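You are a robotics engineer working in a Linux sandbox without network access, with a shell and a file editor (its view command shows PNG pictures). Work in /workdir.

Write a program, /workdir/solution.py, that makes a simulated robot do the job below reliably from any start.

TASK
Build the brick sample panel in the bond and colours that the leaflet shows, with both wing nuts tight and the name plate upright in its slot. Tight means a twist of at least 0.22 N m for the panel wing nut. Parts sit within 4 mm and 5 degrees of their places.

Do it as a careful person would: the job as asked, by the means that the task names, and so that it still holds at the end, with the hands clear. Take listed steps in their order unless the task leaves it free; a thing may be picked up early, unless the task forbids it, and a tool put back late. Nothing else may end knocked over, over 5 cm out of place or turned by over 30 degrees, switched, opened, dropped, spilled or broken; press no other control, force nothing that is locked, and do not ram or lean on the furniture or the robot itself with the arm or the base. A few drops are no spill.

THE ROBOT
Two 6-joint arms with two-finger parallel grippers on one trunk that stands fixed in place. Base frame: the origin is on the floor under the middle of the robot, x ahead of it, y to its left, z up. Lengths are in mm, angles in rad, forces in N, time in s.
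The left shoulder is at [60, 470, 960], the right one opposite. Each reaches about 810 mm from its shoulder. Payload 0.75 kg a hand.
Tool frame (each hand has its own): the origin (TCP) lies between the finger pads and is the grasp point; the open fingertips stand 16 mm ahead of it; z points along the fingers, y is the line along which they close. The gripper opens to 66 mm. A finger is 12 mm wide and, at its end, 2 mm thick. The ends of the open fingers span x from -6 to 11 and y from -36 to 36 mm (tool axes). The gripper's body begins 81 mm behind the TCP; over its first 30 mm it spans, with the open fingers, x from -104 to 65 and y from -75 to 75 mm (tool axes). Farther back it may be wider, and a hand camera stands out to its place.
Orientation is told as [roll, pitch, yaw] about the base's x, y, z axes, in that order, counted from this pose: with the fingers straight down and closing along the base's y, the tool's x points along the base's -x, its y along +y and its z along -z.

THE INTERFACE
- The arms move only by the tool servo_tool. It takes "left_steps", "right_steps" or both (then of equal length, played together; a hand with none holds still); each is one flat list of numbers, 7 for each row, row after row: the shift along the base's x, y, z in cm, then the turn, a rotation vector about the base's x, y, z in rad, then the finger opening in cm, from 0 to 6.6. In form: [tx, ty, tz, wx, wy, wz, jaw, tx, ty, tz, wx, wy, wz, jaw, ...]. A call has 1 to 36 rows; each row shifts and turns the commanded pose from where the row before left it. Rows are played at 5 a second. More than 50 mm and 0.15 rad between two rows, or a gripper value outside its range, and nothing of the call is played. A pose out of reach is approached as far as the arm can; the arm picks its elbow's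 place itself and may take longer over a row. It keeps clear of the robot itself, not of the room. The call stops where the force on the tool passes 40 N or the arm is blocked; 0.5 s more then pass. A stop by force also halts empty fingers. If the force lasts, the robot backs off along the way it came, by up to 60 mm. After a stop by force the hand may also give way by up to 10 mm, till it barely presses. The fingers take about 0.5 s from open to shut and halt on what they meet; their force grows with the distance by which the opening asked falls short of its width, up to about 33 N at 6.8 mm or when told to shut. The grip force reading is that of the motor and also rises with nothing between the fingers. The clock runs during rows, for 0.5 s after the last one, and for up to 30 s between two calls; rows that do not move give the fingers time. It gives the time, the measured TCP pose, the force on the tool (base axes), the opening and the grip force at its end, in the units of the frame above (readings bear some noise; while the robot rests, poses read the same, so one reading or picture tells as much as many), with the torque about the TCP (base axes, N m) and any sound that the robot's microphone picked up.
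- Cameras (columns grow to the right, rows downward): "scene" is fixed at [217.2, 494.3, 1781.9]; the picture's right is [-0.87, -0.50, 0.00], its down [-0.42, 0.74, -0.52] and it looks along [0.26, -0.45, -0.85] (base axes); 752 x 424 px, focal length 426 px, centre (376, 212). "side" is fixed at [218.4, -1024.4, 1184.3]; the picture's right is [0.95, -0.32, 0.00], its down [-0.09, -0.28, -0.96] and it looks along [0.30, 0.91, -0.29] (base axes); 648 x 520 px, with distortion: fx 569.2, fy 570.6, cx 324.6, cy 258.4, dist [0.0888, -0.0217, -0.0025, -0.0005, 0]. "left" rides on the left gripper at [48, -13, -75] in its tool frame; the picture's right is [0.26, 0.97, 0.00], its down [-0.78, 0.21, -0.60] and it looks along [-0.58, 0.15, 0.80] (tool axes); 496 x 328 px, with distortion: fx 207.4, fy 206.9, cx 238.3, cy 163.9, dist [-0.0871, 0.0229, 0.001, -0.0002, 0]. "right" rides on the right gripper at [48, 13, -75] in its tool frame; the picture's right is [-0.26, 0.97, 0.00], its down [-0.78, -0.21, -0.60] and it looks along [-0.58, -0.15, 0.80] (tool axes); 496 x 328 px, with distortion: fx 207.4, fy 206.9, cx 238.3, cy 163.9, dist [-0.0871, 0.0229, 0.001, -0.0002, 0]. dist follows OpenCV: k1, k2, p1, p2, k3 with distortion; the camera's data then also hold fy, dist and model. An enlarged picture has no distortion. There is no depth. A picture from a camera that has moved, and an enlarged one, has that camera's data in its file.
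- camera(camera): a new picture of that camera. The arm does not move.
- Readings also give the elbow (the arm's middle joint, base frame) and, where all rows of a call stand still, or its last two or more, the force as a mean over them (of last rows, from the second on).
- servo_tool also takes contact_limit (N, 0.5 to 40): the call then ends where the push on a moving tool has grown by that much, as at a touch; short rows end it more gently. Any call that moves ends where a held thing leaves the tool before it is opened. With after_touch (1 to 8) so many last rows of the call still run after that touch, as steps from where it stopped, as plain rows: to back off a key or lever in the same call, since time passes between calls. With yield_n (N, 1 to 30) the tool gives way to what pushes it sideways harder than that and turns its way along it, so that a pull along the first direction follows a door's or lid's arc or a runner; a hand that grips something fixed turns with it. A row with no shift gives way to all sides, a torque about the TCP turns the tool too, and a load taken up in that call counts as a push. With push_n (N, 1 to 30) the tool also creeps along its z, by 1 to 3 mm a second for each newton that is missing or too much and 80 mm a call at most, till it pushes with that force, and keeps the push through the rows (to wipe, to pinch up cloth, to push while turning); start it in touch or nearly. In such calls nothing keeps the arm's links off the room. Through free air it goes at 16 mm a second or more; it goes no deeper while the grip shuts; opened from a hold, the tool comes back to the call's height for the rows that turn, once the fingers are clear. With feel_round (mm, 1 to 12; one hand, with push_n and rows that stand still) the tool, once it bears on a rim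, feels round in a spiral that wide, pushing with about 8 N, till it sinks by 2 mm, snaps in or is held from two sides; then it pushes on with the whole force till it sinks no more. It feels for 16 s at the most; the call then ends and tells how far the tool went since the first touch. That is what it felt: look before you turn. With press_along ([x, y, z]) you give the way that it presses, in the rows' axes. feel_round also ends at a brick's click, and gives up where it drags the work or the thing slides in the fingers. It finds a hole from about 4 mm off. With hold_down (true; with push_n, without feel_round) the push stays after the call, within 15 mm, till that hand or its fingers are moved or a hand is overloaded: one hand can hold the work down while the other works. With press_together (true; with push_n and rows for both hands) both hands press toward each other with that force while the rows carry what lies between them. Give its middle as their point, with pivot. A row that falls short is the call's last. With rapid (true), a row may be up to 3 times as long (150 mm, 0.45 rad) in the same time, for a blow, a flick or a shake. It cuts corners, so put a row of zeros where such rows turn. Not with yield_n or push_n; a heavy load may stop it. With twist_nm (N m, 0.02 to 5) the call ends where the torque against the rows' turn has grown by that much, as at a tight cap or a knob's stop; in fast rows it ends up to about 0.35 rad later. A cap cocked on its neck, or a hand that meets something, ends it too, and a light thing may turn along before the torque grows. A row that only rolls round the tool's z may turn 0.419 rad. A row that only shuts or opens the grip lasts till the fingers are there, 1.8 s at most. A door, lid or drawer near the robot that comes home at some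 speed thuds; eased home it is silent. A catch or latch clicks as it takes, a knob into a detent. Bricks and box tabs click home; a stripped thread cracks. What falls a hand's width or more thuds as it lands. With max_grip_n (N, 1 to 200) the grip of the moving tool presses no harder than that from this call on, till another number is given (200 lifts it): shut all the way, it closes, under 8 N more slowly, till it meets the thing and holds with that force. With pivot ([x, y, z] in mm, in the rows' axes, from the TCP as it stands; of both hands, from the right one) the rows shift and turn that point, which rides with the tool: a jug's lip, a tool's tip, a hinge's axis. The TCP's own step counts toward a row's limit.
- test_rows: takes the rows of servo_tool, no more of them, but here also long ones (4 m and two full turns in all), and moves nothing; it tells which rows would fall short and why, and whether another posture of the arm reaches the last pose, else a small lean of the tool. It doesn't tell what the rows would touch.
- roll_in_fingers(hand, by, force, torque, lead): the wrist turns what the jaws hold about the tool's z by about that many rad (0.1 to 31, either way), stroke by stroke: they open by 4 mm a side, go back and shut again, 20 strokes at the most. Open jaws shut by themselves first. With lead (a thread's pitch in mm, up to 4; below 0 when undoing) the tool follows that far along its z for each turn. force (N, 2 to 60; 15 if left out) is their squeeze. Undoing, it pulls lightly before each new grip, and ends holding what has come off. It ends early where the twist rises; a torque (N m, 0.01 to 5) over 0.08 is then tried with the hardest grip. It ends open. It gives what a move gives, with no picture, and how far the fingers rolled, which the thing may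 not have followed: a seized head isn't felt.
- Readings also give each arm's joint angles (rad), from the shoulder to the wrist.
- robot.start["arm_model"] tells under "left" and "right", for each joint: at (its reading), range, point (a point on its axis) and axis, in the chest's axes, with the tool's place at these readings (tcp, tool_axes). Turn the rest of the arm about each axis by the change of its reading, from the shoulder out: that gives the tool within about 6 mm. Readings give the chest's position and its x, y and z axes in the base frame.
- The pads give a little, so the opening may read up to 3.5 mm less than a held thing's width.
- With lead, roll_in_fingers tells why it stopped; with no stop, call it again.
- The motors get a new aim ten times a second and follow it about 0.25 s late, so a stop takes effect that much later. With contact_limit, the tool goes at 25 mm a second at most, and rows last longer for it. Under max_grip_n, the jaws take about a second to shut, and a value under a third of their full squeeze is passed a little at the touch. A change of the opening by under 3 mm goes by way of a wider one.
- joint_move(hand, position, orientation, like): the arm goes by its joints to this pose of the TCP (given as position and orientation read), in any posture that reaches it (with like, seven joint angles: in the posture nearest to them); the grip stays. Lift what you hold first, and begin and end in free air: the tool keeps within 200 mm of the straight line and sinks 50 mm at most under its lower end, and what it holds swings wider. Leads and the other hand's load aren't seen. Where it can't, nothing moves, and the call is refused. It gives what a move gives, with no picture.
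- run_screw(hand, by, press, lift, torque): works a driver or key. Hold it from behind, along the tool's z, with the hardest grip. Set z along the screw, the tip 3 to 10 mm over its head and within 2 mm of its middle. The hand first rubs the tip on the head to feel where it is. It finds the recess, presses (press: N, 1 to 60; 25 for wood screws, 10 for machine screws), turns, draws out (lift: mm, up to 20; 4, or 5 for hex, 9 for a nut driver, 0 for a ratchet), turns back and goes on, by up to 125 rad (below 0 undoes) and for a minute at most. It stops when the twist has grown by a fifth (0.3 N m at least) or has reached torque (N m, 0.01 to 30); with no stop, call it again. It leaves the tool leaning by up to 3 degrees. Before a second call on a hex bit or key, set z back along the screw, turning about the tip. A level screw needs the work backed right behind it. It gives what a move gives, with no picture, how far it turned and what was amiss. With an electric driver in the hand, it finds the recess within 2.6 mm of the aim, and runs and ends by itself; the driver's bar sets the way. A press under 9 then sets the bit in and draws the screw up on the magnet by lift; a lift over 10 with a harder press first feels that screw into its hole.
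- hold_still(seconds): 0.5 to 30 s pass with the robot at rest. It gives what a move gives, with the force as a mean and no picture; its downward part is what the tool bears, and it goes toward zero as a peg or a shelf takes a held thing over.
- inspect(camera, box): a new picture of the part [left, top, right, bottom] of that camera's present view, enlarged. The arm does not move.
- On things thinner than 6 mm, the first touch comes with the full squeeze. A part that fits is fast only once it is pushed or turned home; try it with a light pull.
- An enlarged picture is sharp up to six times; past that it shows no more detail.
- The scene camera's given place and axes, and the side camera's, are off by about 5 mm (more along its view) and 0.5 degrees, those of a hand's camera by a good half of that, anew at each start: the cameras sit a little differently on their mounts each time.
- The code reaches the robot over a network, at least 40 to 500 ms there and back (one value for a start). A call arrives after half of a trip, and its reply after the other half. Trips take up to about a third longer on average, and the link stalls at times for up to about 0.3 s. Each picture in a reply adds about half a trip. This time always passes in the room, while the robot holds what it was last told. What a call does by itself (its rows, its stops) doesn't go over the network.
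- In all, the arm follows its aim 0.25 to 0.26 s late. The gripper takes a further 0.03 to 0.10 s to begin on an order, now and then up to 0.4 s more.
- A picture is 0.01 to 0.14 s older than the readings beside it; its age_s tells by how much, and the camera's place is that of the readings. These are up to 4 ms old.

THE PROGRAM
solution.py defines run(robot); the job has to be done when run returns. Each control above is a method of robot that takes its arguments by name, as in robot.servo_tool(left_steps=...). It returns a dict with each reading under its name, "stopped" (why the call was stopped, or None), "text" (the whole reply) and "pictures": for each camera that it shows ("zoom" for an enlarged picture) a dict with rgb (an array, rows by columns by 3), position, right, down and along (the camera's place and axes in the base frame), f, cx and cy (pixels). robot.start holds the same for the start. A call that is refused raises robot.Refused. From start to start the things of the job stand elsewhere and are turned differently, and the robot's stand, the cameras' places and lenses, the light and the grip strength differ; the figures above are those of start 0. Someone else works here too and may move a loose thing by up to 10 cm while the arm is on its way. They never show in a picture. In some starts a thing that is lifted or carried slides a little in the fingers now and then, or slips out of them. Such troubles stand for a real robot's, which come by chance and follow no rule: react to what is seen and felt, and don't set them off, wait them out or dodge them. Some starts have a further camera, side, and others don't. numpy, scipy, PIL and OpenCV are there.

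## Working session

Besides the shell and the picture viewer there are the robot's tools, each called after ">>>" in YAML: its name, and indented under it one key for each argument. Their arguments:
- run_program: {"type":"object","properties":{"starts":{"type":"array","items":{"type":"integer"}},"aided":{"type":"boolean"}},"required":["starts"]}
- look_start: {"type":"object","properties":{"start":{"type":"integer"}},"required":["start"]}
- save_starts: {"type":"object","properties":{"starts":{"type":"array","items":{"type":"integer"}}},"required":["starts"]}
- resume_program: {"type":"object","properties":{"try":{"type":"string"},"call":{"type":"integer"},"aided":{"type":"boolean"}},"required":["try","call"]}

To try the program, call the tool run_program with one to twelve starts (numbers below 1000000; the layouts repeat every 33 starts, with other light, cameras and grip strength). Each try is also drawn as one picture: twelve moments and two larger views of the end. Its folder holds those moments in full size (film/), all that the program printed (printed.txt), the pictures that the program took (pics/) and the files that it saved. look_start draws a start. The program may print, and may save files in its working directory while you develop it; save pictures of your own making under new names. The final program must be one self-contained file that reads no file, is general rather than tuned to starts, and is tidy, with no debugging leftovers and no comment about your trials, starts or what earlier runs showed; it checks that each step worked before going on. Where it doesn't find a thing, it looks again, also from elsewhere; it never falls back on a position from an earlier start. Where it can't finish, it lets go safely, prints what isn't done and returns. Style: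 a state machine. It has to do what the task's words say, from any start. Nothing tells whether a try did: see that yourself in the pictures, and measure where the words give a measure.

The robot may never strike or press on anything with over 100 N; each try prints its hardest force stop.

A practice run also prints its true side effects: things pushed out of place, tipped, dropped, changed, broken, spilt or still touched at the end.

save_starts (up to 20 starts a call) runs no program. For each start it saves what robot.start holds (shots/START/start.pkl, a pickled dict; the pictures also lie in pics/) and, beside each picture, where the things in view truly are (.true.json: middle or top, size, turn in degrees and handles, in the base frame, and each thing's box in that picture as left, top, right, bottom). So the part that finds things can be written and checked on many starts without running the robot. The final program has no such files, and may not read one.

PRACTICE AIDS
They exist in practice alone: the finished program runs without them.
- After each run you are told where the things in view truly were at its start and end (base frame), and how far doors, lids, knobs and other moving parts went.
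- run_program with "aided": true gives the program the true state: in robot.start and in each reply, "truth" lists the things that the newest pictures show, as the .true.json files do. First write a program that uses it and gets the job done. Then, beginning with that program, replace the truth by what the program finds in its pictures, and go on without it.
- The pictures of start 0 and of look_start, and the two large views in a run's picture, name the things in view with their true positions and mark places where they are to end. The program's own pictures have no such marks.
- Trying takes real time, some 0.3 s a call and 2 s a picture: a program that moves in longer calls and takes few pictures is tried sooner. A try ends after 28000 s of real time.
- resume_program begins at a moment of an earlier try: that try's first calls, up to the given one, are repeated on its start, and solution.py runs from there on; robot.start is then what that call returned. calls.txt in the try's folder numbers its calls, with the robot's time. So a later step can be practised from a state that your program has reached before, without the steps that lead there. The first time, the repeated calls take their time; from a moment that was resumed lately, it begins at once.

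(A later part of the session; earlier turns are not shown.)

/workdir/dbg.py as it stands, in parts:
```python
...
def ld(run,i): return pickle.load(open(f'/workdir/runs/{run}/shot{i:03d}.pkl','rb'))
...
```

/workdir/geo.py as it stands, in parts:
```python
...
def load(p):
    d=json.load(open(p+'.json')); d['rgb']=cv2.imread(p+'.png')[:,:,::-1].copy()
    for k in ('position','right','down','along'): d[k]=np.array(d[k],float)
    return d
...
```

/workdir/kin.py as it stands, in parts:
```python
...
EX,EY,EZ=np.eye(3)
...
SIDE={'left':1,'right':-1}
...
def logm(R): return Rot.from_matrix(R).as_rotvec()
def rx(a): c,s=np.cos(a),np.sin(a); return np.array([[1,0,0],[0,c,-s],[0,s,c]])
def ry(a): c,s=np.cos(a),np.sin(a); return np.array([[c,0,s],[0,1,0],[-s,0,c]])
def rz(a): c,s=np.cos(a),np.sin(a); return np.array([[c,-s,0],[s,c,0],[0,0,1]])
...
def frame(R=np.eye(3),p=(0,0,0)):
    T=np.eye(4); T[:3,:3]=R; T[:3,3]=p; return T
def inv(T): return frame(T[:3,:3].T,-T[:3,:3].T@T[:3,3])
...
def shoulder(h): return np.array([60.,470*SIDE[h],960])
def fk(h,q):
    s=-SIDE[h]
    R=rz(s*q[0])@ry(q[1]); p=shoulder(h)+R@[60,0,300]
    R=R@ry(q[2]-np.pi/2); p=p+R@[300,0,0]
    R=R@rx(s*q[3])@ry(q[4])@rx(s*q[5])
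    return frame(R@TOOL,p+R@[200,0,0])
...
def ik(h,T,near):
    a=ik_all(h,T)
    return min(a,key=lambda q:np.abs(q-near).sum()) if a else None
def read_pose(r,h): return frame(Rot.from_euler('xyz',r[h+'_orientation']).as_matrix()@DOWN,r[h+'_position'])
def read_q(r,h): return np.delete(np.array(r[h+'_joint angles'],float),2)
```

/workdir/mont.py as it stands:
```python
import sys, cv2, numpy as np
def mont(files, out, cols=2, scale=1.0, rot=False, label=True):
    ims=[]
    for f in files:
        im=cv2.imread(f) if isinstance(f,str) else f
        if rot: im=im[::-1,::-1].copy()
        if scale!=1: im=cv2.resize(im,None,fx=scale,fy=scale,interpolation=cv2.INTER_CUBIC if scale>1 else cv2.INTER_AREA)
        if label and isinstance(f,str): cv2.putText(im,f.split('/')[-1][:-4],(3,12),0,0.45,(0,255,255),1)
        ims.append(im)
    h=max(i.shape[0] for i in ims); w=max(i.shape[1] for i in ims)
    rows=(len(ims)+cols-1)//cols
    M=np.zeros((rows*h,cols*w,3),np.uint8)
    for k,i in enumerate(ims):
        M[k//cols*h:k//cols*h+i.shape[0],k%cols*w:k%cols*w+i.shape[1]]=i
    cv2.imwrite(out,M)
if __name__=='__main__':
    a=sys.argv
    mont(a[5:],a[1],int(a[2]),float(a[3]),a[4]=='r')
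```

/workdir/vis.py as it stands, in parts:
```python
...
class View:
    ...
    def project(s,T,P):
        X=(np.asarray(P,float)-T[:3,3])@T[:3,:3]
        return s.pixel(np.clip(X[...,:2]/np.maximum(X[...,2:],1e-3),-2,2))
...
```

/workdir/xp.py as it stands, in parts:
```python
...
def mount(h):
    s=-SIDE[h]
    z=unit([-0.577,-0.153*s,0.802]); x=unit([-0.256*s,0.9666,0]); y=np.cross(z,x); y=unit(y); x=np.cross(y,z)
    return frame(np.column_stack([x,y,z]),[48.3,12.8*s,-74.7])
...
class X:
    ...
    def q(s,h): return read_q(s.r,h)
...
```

View /workdir/v/a.png

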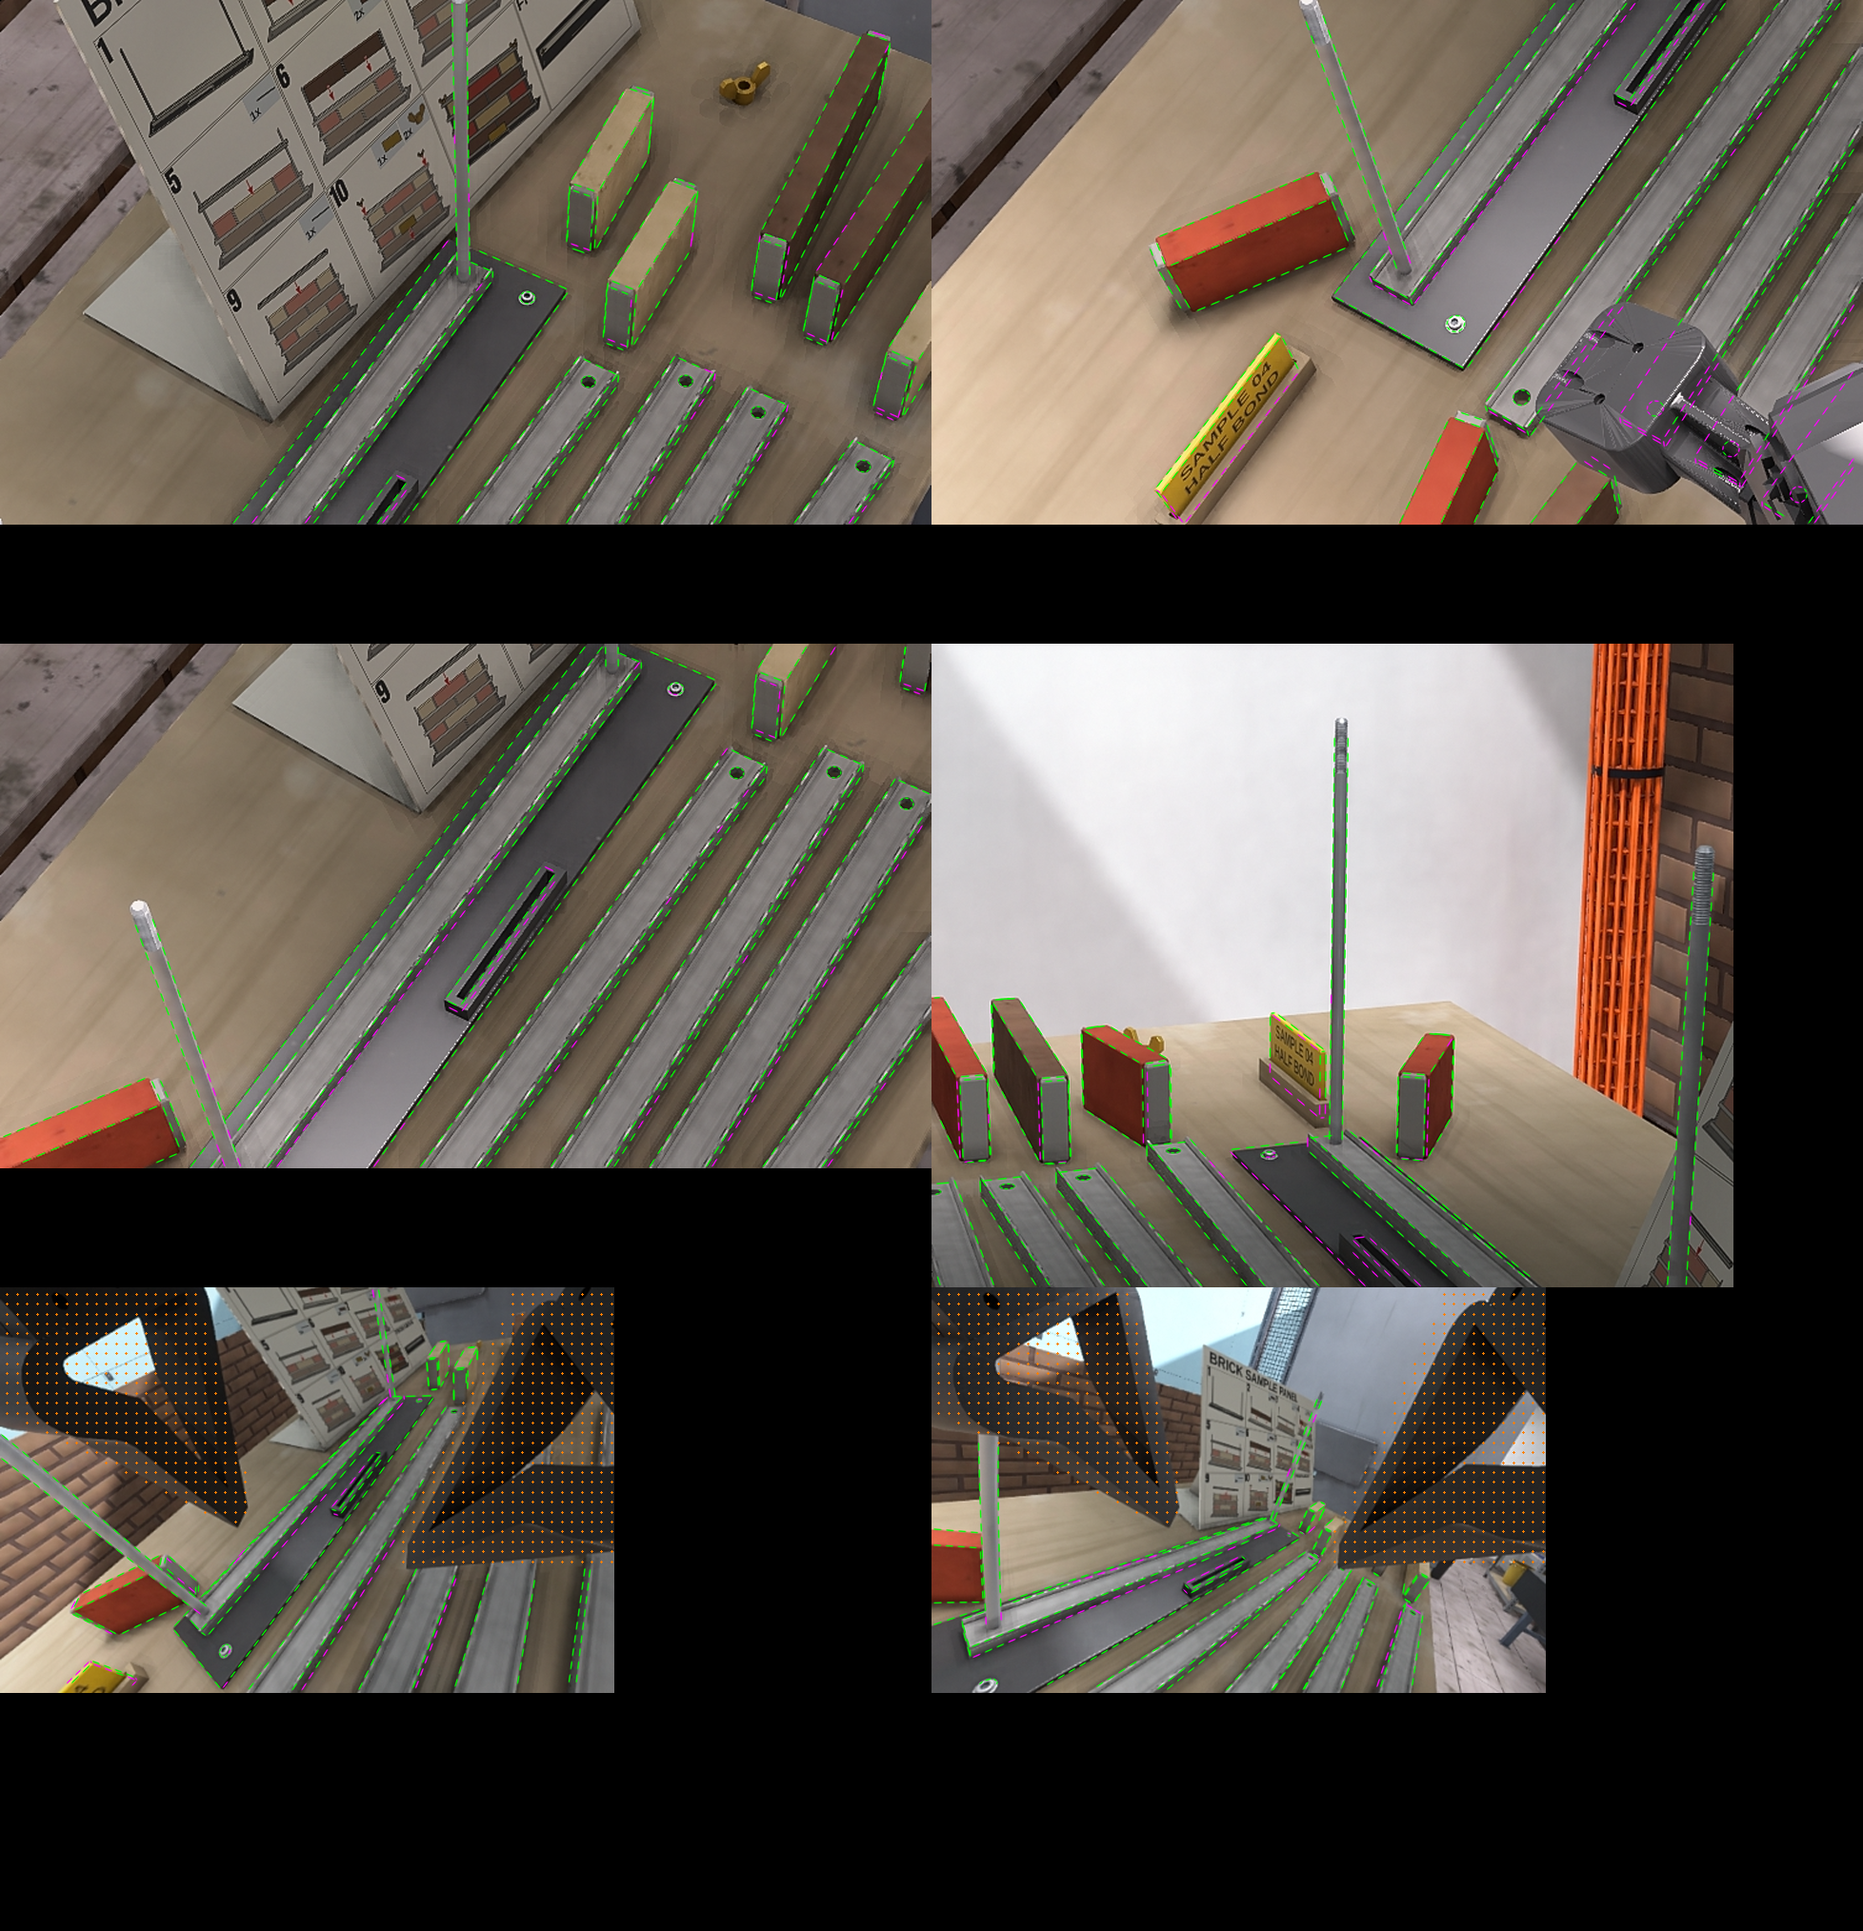

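```bash
cd /workdir; cat >> kin.py <<'EOF'
def joints(h,q):
    """Axis and a point on it for each joint."""
    s=-SIDE[h]; p0=shoulder(h); R=rz(s*q[0]); A=[s*EZ,R[:,1],R[:,1]]
    R=R@ry(q[1]); p1=p0+R@[60,0,300]; R=R@ry(q[2]-np.pi/2); p2=p1+R@[300,0,0]; A.append(s*R[:,0])
    R=R@rx(s*q[3]); A.append(R[:,1]); R=R@ry(q[4]); A.append(s*R[:,0])
    return np.array(A),np.array([p0,p0,p1,p2,p2,p2])
def jac(h,q,p):
    A,P=joints(h,q); return np.vstack([np.cross(A,p-P).T,A.T])
def gravity(h,q,load=0.):
    """Torque of the arm's weight and a load in kg on each joint, N m."""
    A,P=joints(h,q); T=fk(h,q); tau=np.zeros(6)
    for m,p,n in ((0.8,(P[0]+2*P[2])/3,2),(0.75,(P[2]+P[3])/2,3),(0.85,(T@[8,0,-105,1])[:3],6),(load,T[:3,3],6)):
        tau[:n]+=(np.cross(p-P[:n],[0,0,-9.81e-3*m])*A[:n]).sum(1)
    return tau
EOF
cat > t2.py <<'EOF'
from dbg import *
from scipy.optimize import least_squares
np.set_printoptions(precision=2,suppress=True,linewidth=200)
cams,_=pickle.load(open('ba.pkl','rb'))
for h in SIDE:
    D=[]; prev=None
    for i,hh,T,ql in cams:
        if hh!=h: continue
        c=ld('007_start0',i); r=c['r']; q=ik(h,read_pose(r,h),read_q(r,h)); v=View(c)
        if q is None: q=read_q(r,h)
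        M=inv(read_pose(r,h))@v.told; Tt=T@inv(M); Tr=read_pose(r,h)
        e=np.r_[Tt[:3,3]-Tr[:3,3],logm(Tt[:3,:3]@Tr[:3,:3].T)]
        J=jac(h,q,Tr[:3,3]); qp=read_q(ld('007_start0',i-1)['r'],h)
        D.append((i,q,T,M,gravity(h,q),np.sign(q-qp),e,J))
        print(i,q,'e',e[:3],np.degrees(e[3:]),'tool',np.degrees(e[3:]@Tr[:3,:3]),'dq',np.degrees(np.linalg.lstsq(J*[[1],[1],[1],[200],[200],[200]],e*[1,1,1,200,200,200],rcond=0.02)[0]),'g',gravity(h,q)[1:])
EOF
python3 t2.py
```

```text
38 [ 0.7   0.45  1.42  0.04  1.14 -0.49] e [1.49 1.32 2.99] [-1.37  1.15 -3.33] tool [ 2.04 -0.92  3.05] dq [-1.19 -0.02 -0.51  2.63  0.74 -5.31] g [7.34 3.5  0.   0.05 0.  ]
39 [ 0.79  0.74  1.08 -0.34  1.04 -0.27] e [ 1.22  4.58 -0.85] [ 0.43  1.76 -2.71] tool [1.93 0.01 2.63] dq [-1.06 -0.13 -0.08  2.51  0.39 -4.93] g [8.82 3.67 0.25 0.15 0.03]
41 [ 0.75  0.76  0.97 -0.39  0.88 -0.34] e [ 3.49  5.98 -0.57] [ 1.1   1.19 -2.42] tool [1.64 0.05 2.41] dq [-1.18  0.06 -0.57  2.86  0.63 -5.33] g [9.15 3.93 0.26 0.32 0.03]
43 [ 0.66  0.17  1.78  0.55  0.5  -0.55] e [5.03 4.58 4.05] [-0.16 -1.46 -1.79] tool [ 0.62 -0.78  2.09] dq [-1.32 -0.18 -0.12  3.05  0.56 -5.62] g [ 6.11  3.82 -0.18  0.37 -0.01]
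44 [ 0.52  0.58  1.31  0.62  0.88 -0.84] e [4.9  2.84 5.9 ] [-1.52 -1.67 -2.41] tool [ 0.93 -1.63  2.71] dq [-1.1  -0.05 -0.33  2.55  0.52 -5.04] g [ 8.2   3.69 -0.31  0.16 -0.01]
45 [ 0.66  0.86  0.61  0.36  1.19 -0.4 ] e [3.23 4.22 4.06] [-1.24 -0.95 -3.69] tool [ 1.95 -0.96  3.37] dq [-1.25 -0.03 -0.18  2.89  0.51 -5.41] g [ 9.48  3.9  -0.24  0.3  -0.01]
46 [ 0.65  0.14  2.01  1.85  0.68 -0.34] e [10.67  6.85  6.09] [-1.3  -3.48  0.14] tool [ 2.3  -0.48  2.89] dq [-1.7   0.19 -0.04  2.46  1.72 -5.39] g [ 5.7   3.55 -0.44 -0.44 -0.06]
11 [ 0.22 -0.12  1.94 -0.01  0.57  1.21] e [ 0.95 -4.73  1.6 ] [ 2.74 -0.81 -1.91] tool [-1.49 -0.02  3.1 ] dq [-1.21 -0.6   0.98  2.49 -1.79  0.11] g [ 4.51  4.01 -0.06  0.52 -0.04]
12 [0.71 0.24 1.43 0.12 1.21 0.98] e [ 0.35 -0.04  1.81] [ 2.18  0.18 -2.5 ] tool [-1.93  0.06  2.7 ] dq [-0.53 -1.01  1.45  1.37 -1.94  1.67] g [ 6.44  3.75 -0.15  0.16 -0.02]
14 [0.43 0.37 1.39 0.61 0.65 1.18] e [ 2.78 -4.95 -0.02] [ 2.43  0.74 -2.41] tool [-1.53  0.14  3.15] dq [-0.69 -0.49  1.52  2.53 -1.82  0.34] g [ 7.51  4.07 -0.33  0.4  -0.05]
15 [0.27 0.53 1.21 0.11 1.24 0.58] e [ 3.32 -1.92 -0.2 ] [ 1.72 -0.23 -2.6 ] tool [-1.49 -0.11  2.75] dq [-0.77 -0.07  0.34  1.39 -1.1   1.51] g [ 7.88  3.63 -0.12  0.07 -0.01]
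16 [ 0.52 -0.07  2.01  0.02  0.57  0.35] e [ 2.98 -1.08  4.05] [ 2.91  0.24 -2.25] tool [-1.24 -0.9   3.35] dq [-0.96 -0.38  0.15  2.61 -1.01  0.38] g [ 4.6   3.76 -0.03  0.41 -0.01]
18 [0.03 0.25 1.35 0.14 1.34 0.07] e [ 2.9  -0.18  0.37] [ 1.16 -0.94 -2.59] tool [-0.7  -1.27  2.61] dq [-0.29 -0.33  0.64  0.69 -1.59  2.13] g [ 6.45  3.71 -0.11  0.1  -0.01]
19 [ 0.22 -0.3   2.32  0.13  0.42  0.03] e [ 3.01 -3.68  4.31] [ 2.7  -0.44 -2.26] tool [-0.63 -1.1   3.31] dq [-1.4  -0.33 -0.03  3.56 -0.6  -0.98] g [ 3.07  3.71 -0.05  0.46 -0.01]
20 [ 0.39 -0.16  2.17  0.25  0.6   0.42] e [ 2.91 -2.82  2.54] [ 2.42 -0.06 -2.59] tool [-1.26 -0.86  3.2 ] dq [-1.11 -0.43  0.52  2.43 -1.13  0.24] g [ 3.85  3.64 -0.13  0.34 -0.03]
22 [ 0.64  0.27  1.9   0.19 -0.04  1.8 ] e [ 2.53 -4.1   3.25] [ 3.21  0.94 -2.04] tool [-1.05  0.38  3.75] dq [-0.34 -0.38  0.5   1.78 -1.16  1.79] g [ 6.53  3.67 -0.05  0.67 -0.05]
24 [0.51 0.48 1.71 1.31 0.3  0.82] e [ 1.84 -6.08 -0.98] [ 1.55  1.03 -3.04] tool [-1.27 -0.54  3.28] dq [-0.32 -0.34  1.19  4.35 -1.26 -1.31] g [ 7.53  3.52 -0.23 -0.01 -0.04]
25 [ 0.58  0.62  1.89  3.05  0.74 -1.1 ] e [ 0.38 -5.9  -4.32] [ 1.96  2.44 -1.53] tool [ 0.34 -1.14  3.27] dq [-0.28 -0.03  0.62  0.93 -0.23  2.5 ] g [ 7.57  2.9  -0.06 -0.78 -0.06]
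26 [ 0.72  0.52  1.54  2.3   0.34 -0.23] e [ 1.54 -6.66 -2.38] [ 1.66  2.36 -2.02] tool [-0.75 -0.99  3.29] dq [-0.23 -0.51  1.46  4.4  -0.01 -1.15] g [ 8.15  3.92 -0.22 -0.58 -0.05]
27 [0.67 0.39 1.8  2.14 0.2  0.08] e [ 0.82 -7.15 -2.59] [ 1.55  1.94 -2.61] tool [-0.67 -0.85  3.43] dq [-0.33 -0.41  1.24  5.65 -0.23 -2.4 ] g [ 7.19  3.63 -0.15 -0.46 -0.04]
28 [ 0.71  0.36  1.99 -0.07 -0.5   2.43] e [-0.29 -5.22 -4.18] [ 1.72  2.61 -1.6 ] tool [ 0.   -1.03  3.36] dq [-0.19 -0.18  0.77  1.08  0.19  2.34] g [ 6.71  3.34 -0.05  0.77 -0.04]
29 [0.81 1.16 0.29 0.59 1.2  1.36] e [ 4.14  2.24 16.91] [ 3.39  0.29 -2.41] tool [-3.65  1.03  1.72] dq [-0.43 -0.62 -0.7   1.76 -1.41  1.46] g [10.18  3.92 -0.47  0.31 -0.03]
30 [0.79 1.17 0.29 0.59 1.25 1.35] e [ 1.14 -1.39  3.44] [ 1.95  1.38 -2.45] tool [-2.09  0.9   2.56] dq [-0.48 -0.03  0.02  1.56 -0.71  1.73] g [10.15  3.88 -0.47  0.27 -0.03]
31 [0.79 1.16 0.27 0.57 1.24 1.4 ] e [ 0.82 -1.09 -2.55] [ 1.37  2.15 -2.4 ] tool [-1.21  1.    3.13] dq [-0.43  0.34  0.28  1.53 -0.72  2.  ] g [10.15  3.9  -0.46  0.31 -0.03]
32 [0.76 0.85 0.59 0.32 1.35 1.  ] e [ 0.94 -1.67  2.72] [ 2.42  0.85 -2.44] tool [-2.34  0.23  2.64] dq [-0.64 -3.12  6.1   1.91 -4.47  0.75] g [ 9.34  3.8  -0.3   0.23 -0.03]
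33 [ 1.05  0.88  0.79 -0.97  0.31  3.02] e [-0.85 -1.77  3.78] [3.26 2.4  0.02] tool [-0.11  1.23  3.85] dq [-0.36 -1.22  2.   -1.23 -1.97  5.12] g [ 9.99  4.35  0.14  0.42 -0.06]
34 [ 1.04  0.88  0.82 -1.    0.31  3.02] e [-0.83 -1.51  3.79] [ 3.16  2.37 -0.08] tool [-0.09  1.15  3.78] dq [-0.34 -1.1   1.7  -0.9  -1.76  4.7 ] g [ 9.97  4.33  0.14  0.39 -0.06]
35 [ 1.02  0.98  0.68 -0.93  0.23  2.98] e [-0.81 -1.05  4.65] [ 3.05  2.45 -0.  ] tool [-0.2   1.04  3.77] dq [-0.31 -0.71  0.67  2.06 -1.2   1.67] g [10.27  4.37  0.08  0.46 -0.06]
```

```bash
cd /workdir; cat > t2.py <<'EOF'
from dbg import *
from scipy.optimize import least_squares
np.set_printoptions(precision=2,suppress=True,linewidth=200)
cams,_=pickle.load(open('ba.pkl','rb'))
for h in ('right','left'):
    D=[]
    for i,hh,T,ql in cams:
        if hh!=h: continue
        c=ld('007_start0',i); r=c['r']; q=read_q(r,h); v=View(c); Tr=read_pose(r,h)
        qp=read_q(ld('007_start0',i-1)['r'],h)
        tm=jac(h,q,Tr[:3,3]).T@np.r_[np.array(r[h+'_force'])/1000,r[h+'_wrist_torque']]
        D.append((i,q,T,v.told,gravity(h,q),np.sign(q-qp),tm))
    for use in ('o','om','omg','omgb','omgbd','omgbt','omgbdt'):
        def res(x,show=False):
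            out=[]
            for i,q,T,told,g,d,tm in D:
                dq=x[:6]*.04+('g' in use)*x[12:18]*g*[.001,.001,.002,.02,.02,.02]+('b' in use)*x[18:24]*np.tanh(g/0.05)*.01+('d' in use)*x[24:30]*d*.01+('t' in use)*x[30:36]*tm*[.005,.005,.005,.05,.05,.05]
                P=fk(h,q+dq)@inv(fk(h,q))@told@frame(rv(x[9:12]*.004*('m' in use)),x[6:9]*2.5*('m' in use))
                out.append(np.r_[(T[:3,3]-P[:3,3]),np.degrees(logm(T[:3,:3]@P[:3,:3].T))])
            out=np.array(out)
            if show: return out
            return np.r_[(out/[.6,.6,.6,.12,.12,.12]).ravel(),x]
        x=least_squares(res,np.zeros(36),loss='soft_l1').x; o=res(x,True)
        print(h,use,'rms',np.sqrt((o**2).mean(0)),'med',np.median(abs(o),0))
        if use in('omgb','omgbdt'): print('   off',np.degrees(x[:6]*.04),'mount',x[6:9]*2.5,np.degrees(x[9:12]*.004),'g deg/Nm',np.degrees(x[12:18]*[.001,.001,.002,.02,.02,.02]),'\n   b',np.degrees(x[18:24]*.01),'d',np.degrees(x[24:30]*.01),'t',np.degrees(x[30:36]*[.005,.005,.005,.05,.05,.05]))
        if use=='omgb' and h=='right': print(o)
EOF
python3 t2.py
```

```text
right o rms [1.56 2.38 3.49 0.6  0.38 0.14] med [1.39 1.89 2.32 0.45 0.17 0.12]
right om rms [1.16 0.98 3.22 0.45 0.39 0.08] med [0.77 0.65 1.52 0.13 0.16 0.06]
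right omg rms [1.14 0.94 3.15 0.49 0.34 0.08] med [0.77 0.6  1.16 0.09 0.12 0.06]
right omgb rms [1.15 0.95 3.16 0.45 0.35 0.07] med [0.71 0.6  1.32 0.13 0.07 0.03]
   off [-0.17 -0.56  0.9   1.22 -1.06  2.12] mount [-2.    2.63  2.93] [0.12 0.11 0.12] g deg/Nm [-0.   -0.02 -0.09  0.1   0.13 -0.16] 
   b [ 0.   -0.03  0.05  0.21 -0.13 -0.24] d [0. 0. 0. 0. 0. 0.] t [0. 0. 0. 0. 0. 0.]
[[ 0.95 -1.37 -0.56 -0.2  -0.07  0.12]
 [-1.7   1.08 -0.42  0.14 -0.12  0.03]
 [ 1.55 -1.13 -2.92 -0.07  0.1   0.08]
 [ 0.6  -0.27 -3.04 -0.04  0.42  0.01]
 [-0.26  0.46  0.38  0.17  0.02  0.04]
 [-1.12  1.64 -2.73 -0.54 -0.07 -0.15]
 [-0.08 -1.01  0.77  0.05  0.01  0.03]
 [-0.29  0.06  0.41  0.07 -0.06  0.07]
 [ 2.48  0.06  1.78  0.13  0.42  0.1 ]
 [ 1.01 -0.04 -1.2  -0.11  0.02  0.02]
 [-0.42  0.53 -0.05  0.06  0.12  0.02]
 [-1.17 -0.92 -0.59  0.15 -0.14 -0.1 ]
 [ 0.71 -0.62 -0.13  0.09  0.02  0.01]
 [ 0.58  0.05  0.86  0.05  0.08  0.1 ]
 [-0.7  -0.17 10.37  1.78 -1.27 -0.05]
 [-1.85 -1.92 -1.86  0.43 -0.05 -0.  ]
 [-0.85 -0.54 -7.43 -0.23  0.71  0.  ]
 [-2.27 -1.83 -2.1   0.51 -0.03 -0.03]
 [-0.02 -1.11  1.32 -0.02  0.04  0.03]
 [-0.11 -0.6   1.46 -0.11  0.   -0.  ]
 [-0.48 -0.23  1.55 -0.2   0.06 -0.07]]
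right omgbd rms [1.2  0.99 3.01 0.4  0.35 0.08] med [0.66 0.61 0.97 0.12 0.07 0.04]
right omgbt rms [1.14 1.01 3.14 0.43 0.35 0.06] med [0.77 0.51 1.4  0.13 0.04 0.03]
right omgbdt rms [1.2  1.11 2.89 0.37 0.33 0.09] med [0.61 0.57 0.87 0.1  0.05 0.05]
   off [-0.22 -0.5   1.16  1.19 -1.1   2.06] mount [-2.04  2.45  2.44] [0.14 0.1  0.11] g deg/Nm [-0.   -0.01 -0.18 -0.04 -0.31 -0.15] 
   b [-0.   -0.03  0.07  0.16  0.03 -0.23] d [ 0.01 -0.09 -0.07 -0.1  -0.11 -0.01] t [-0.05 -0.05 -0.   -0.22  0.1  -0.9 ]
left o rms [0.45 1.29 0.96 0.08 0.11 0.22] med [0.4  0.38 0.41 0.06 0.03 0.05]
left om rms [0.55 0.77 0.44 0.13 0.08 0.23] med [0.59 0.35 0.43 0.08 0.07 0.08]
left omg rms [0.77 0.65 0.49 0.05 0.1  0.13] med [0.5  0.22 0.34 0.04 0.07 0.09]
left omgb rms [0.95 0.47 0.41 0.06 0.09 0.07] med [0.54 0.25 0.44 0.03 0.07 0.08]
   off [-1.1   0.05 -0.13  2.61  0.8  -5.12] mount [ 0.59  2.05 -0.88] [-0.05 -0.03  0.  ] g deg/Nm [-0.    0.    0.   -0.08 -0.06 -0.05] 
   b [-0.    0.   -0.01 -0.09 -0.4   0.31] d [0. 0. 0. 0. 0. 0.] t [0. 0. 0. 0. 0. 0.]
left omgbd rms [0.72 0.51 0.4  0.06 0.07 0.08] med [0.42 0.29 0.4  0.05 0.06 0.03]
left omgbt rms [0.72 0.48 0.34 0.06 0.1  0.07] med [0.36 0.28 0.22 0.04 0.07 0.06]
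left omgbdt rms [0.66 0.46 0.27 0.08 0.06 0.07] med [0.35 0.29 0.08 0.04 0.05 0.03]
   off [-1.18  0.14  0.04  2.65  0.82 -5.21] mount [-0.09  1.93 -0.26] [-0.01 -0.04 -0.  ] g deg/Nm [ 0.   -0.02 -0.02  0.25 -0.09 -0.01] 
   b [-0.    0.01  0.   -0.18 -0.46  0.39] d [0.02 0.   0.14 0.02 0.04 0.12] t [ 0.01  0.01  0.15 -0.25 -0.03 -1.07]
```

```bash
cd /workdir; cat > t3.py <<'EOF'
from dbg import *
np.set_printoptions(precision=2,suppress=True,linewidth=200)
for i in list(range(10,22))+list(range(36,42)):
    c=ld('007_start0',i); h=c['cam']; r=c['r']; v=View(c); M=inv(read_pose(r,h))@v.told; q=read_q(r,h); qq=np.round(np.degrees(q)*10)/10
    print(i,M[:3,3],np.degrees(logm(mount(h)[:3,:3].T@M[:3,:3])),(fk(h,q)-read_pose(r,h))[:3,3],np.degrees(q),(fk(h,np.radians(qq))-read_pose(r,h))[:3,3])
from mont import mont
ims=[]
for s in (0,1,2,3,4,5,6,7):
    c=pickle.load(open(f'shots/{s}/start.pkl','rb'))['pictures']['right']; im=c['rgb'][60:140,130:370,::-1]
    im=cv2.resize(im,None,fx=3,fy=3,interpolation=cv2.INTER_CUBIC); im[::30]//=2; im[:,::30]//=2; ims.append(im)
mont(ims,'v/a.png',2)
EOF
python3 t3.py
```

```text
10 [ 47.88  13.98 -75.28] [ 0.12  0.13 -0.11] [ 0.78 -0.11  0.62] [ 35.18  13.29 108.29 -83.42  47.78 121.52] [ 0.65 -0.02  0.46]
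11 [ 49.05  14.08 -74.93] [ 0.13 -0.1   0.03] [ 0.93 -0.05 -0.03] [ 12.78  -6.7  111.21  -0.17  32.6   68.81] [0.95 0.09 0.03]
12 [ 48.17  14.51 -74.69] [ 0.11 -0.13 -0.08] [0.3  0.9  0.09] [40.91 13.69 81.88  7.1  69.67 55.92] [ 0.23  0.72 -0.14]
13 [ 47.65  13.38 -74.86] [ 0.1   0.04 -0.09] [ 0.65  0.29 -0.37] [  8.31   8.19  89.78 -18.79  57.41 -10.49] [ 0.63  0.2  -0.52]
14 [ 49.44  14.03 -74.38] [ 0.08 -0.14  0.07] [ 0.6   0.03 -0.15] [24.81 21.31 79.7  34.78 37.47 67.61] [ 0.53 -0.01 -0.05]
15 [ 48.29  13.8  -74.98] [ 0.07 -0.06 -0.05] [ 0.14  0.31 -0.8 ] [15.3  30.48 69.21  6.07 71.1  33.29] [ 0.17  0.43 -0.88]
16 [ 48.27  13.46 -74.53] [ 0.1  -0.07 -0.11] [ 0.14  0.24 -0.81] [ 30.02  -3.61 115.22   1.38  32.89  19.88] [ 0.27  0.16 -0.75]
17 [ 48.48  13.76 -75.27] [ 0.05 -0.02 -0.06] [ 0.38  0.36 -0.22] [ 27.79  19.71  72.08 -24.01  65.09  65.72] [ 0.23  0.41 -0.3 ]
18 [ 48.25  14.21 -74.84] [ 0.1  -0.03  0.  ] [ 0.62 -0.03 -0.76] [ 1.89 14.21 77.18  7.91 76.49  4.18] [ 0.49  0.02 -0.83]
19 [ 48.52  14.26 -74.35] [ 0.03 -0.13 -0.07] [ 0.47  0.25 -0.22] [ 12.61 -16.9  132.53   7.1   24.12   2.18] [ 0.65  0.25 -0.01]
20 [ 48.29  14.65 -74.76] [ 0.17 -0.19  0.09] [0.91 0.49 0.07] [ 22.29  -9.22 123.99  14.32  34.09  23.89] [ 0.81  0.49 -0.2 ]
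21 [ 49.42  12.65 -74.71] [-0.04  0.07  0.15] [ 0.7   0.05 -0.41] [ 31.4   20.51 124.1   37.18 -50.82 105.6 ] [ 0.7   0.06 -0.37]
36 [ 47.79 -12.8  -73.4 ] [-0.06 -0.12 -0.05] [ 0.82 -0.46  0.84] [ 52.48  16.39 102.27 -34.38  15.81  -8.82] [ 0.63 -0.5   0.56]
37 [ 47.51 -12.59 -74.04] [0.01 0.01 0.08] [ 0.2  -0.37  0.08] [ 59.42  40.22  69.79 -89.38  44.18   7.28] [ 0.34 -0.14  0.29]
38 [ 47.42 -13.26 -73.72] [ 0.03 -0.15 -0.2 ] [ 0.46 -0.33 -0.09] [ 39.99  25.61  81.3    2.41  65.09 -28.07] [ 0.41 -0.35  0.01]
39 [ 46.45 -12.2  -73.9 ] [-0.08  0.03  0.15] [ 0.4  -0.53 -0.17] [ 45.21  42.4   61.48 -19.42  59.59 -15.3 ] [ 0.3  -0.42 -0.35]
40 [ 47.09 -12.42 -74.24] [-0.09 -0.06 -0.04] [ 0.36 -0.54 -1.15] [ 50.19  42.91  45.32 -32.09  52.88 -15.99] [ 0.32 -0.58 -0.83]
41 [ 47.82 -13.47 -73.51] [ 0.18 -0.19 -0.19] [ 0.61  0.08 -0.09] [ 42.69  43.49  55.18 -22.12  50.42 -19.48] [ 0.45 -0.07 -0.39]
```

View /workdir/v/a.png

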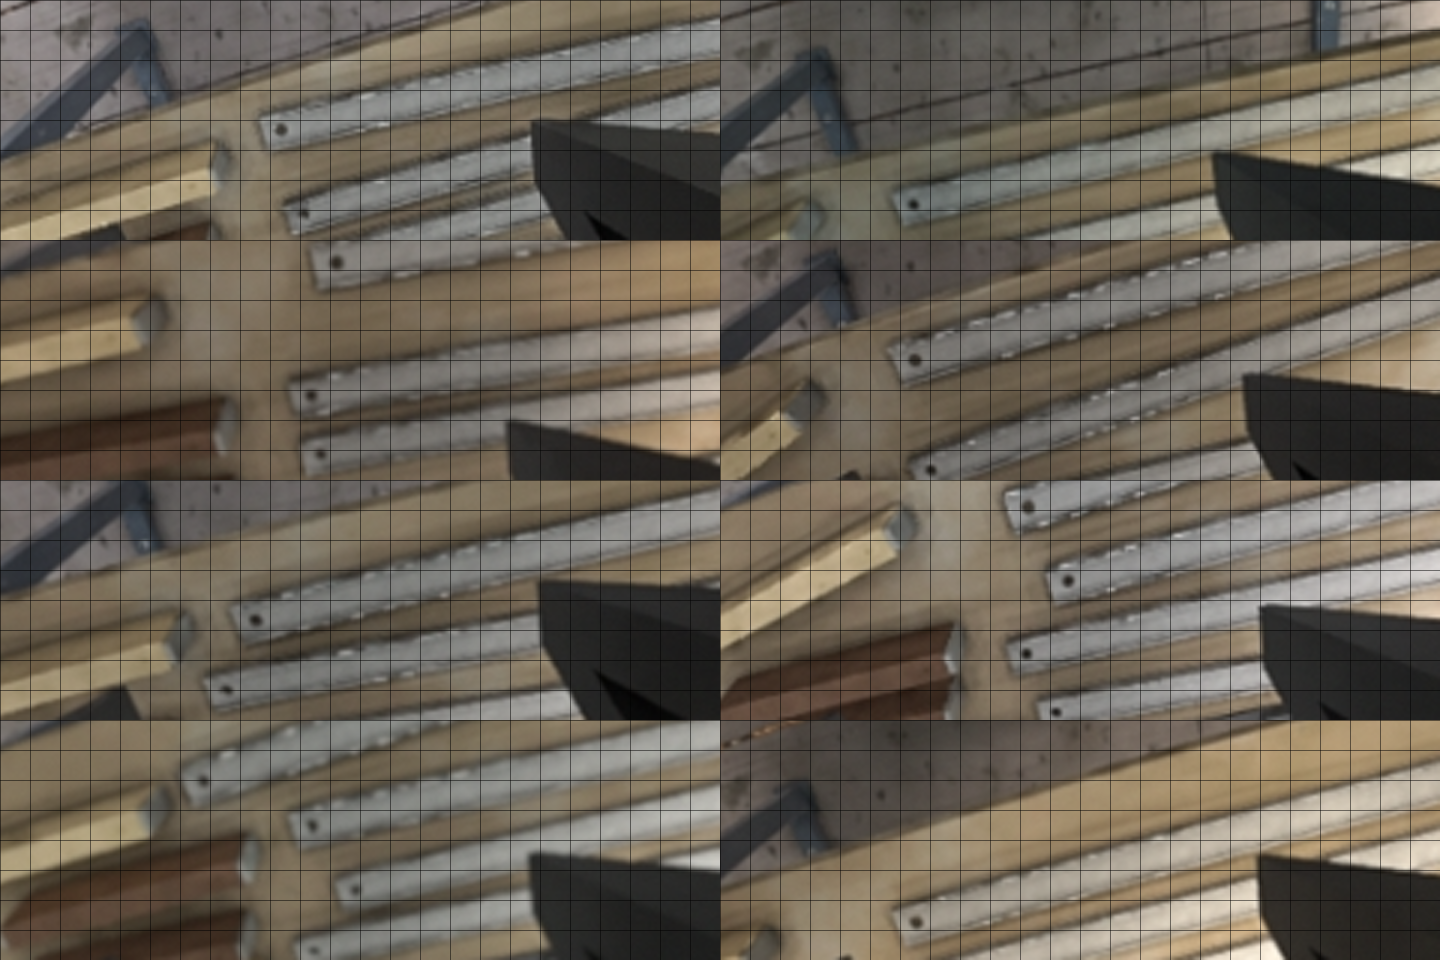

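```bash
cd /workdir; cat > t4.py <<'EOF'
from dbg import *
from mont import mont
np.set_printoptions(precision=1,suppress=True,linewidth=200)
ims=[]
for h in ('right','left'):
    A=[pickle.load(open(f,'rb'))['pictures'][h] for f in glob.glob('shots/*/start.pkl')]
    im=np.median([a['rgb']/np.median(a['rgb'][20:100,150:350])*130 for a in A],0).clip(0,255)
    im=((im/255)**0.55*255).astype(np.uint8)[:,:,::-1]
    im=cv2.resize(im,None,fx=2,fy=2,interpolation=cv2.INTER_CUBIC); v=View(A[0]); M=mount(h)
    for k in (-1,1):
        for z in range(16,-70,-8):
            for x in (-12,-6,0,6,12):
                u=v.project(M,[x,33*k,z]); cv2.circle(im,tuple(((u+.5)*2).astype(int)),1,(0,255,255) if x else (0,0,255),-1)
    ims.append(im)
mont(ims,'v/a.png',2)
EOF
python3 t4.py
```

```text
(no output)
```

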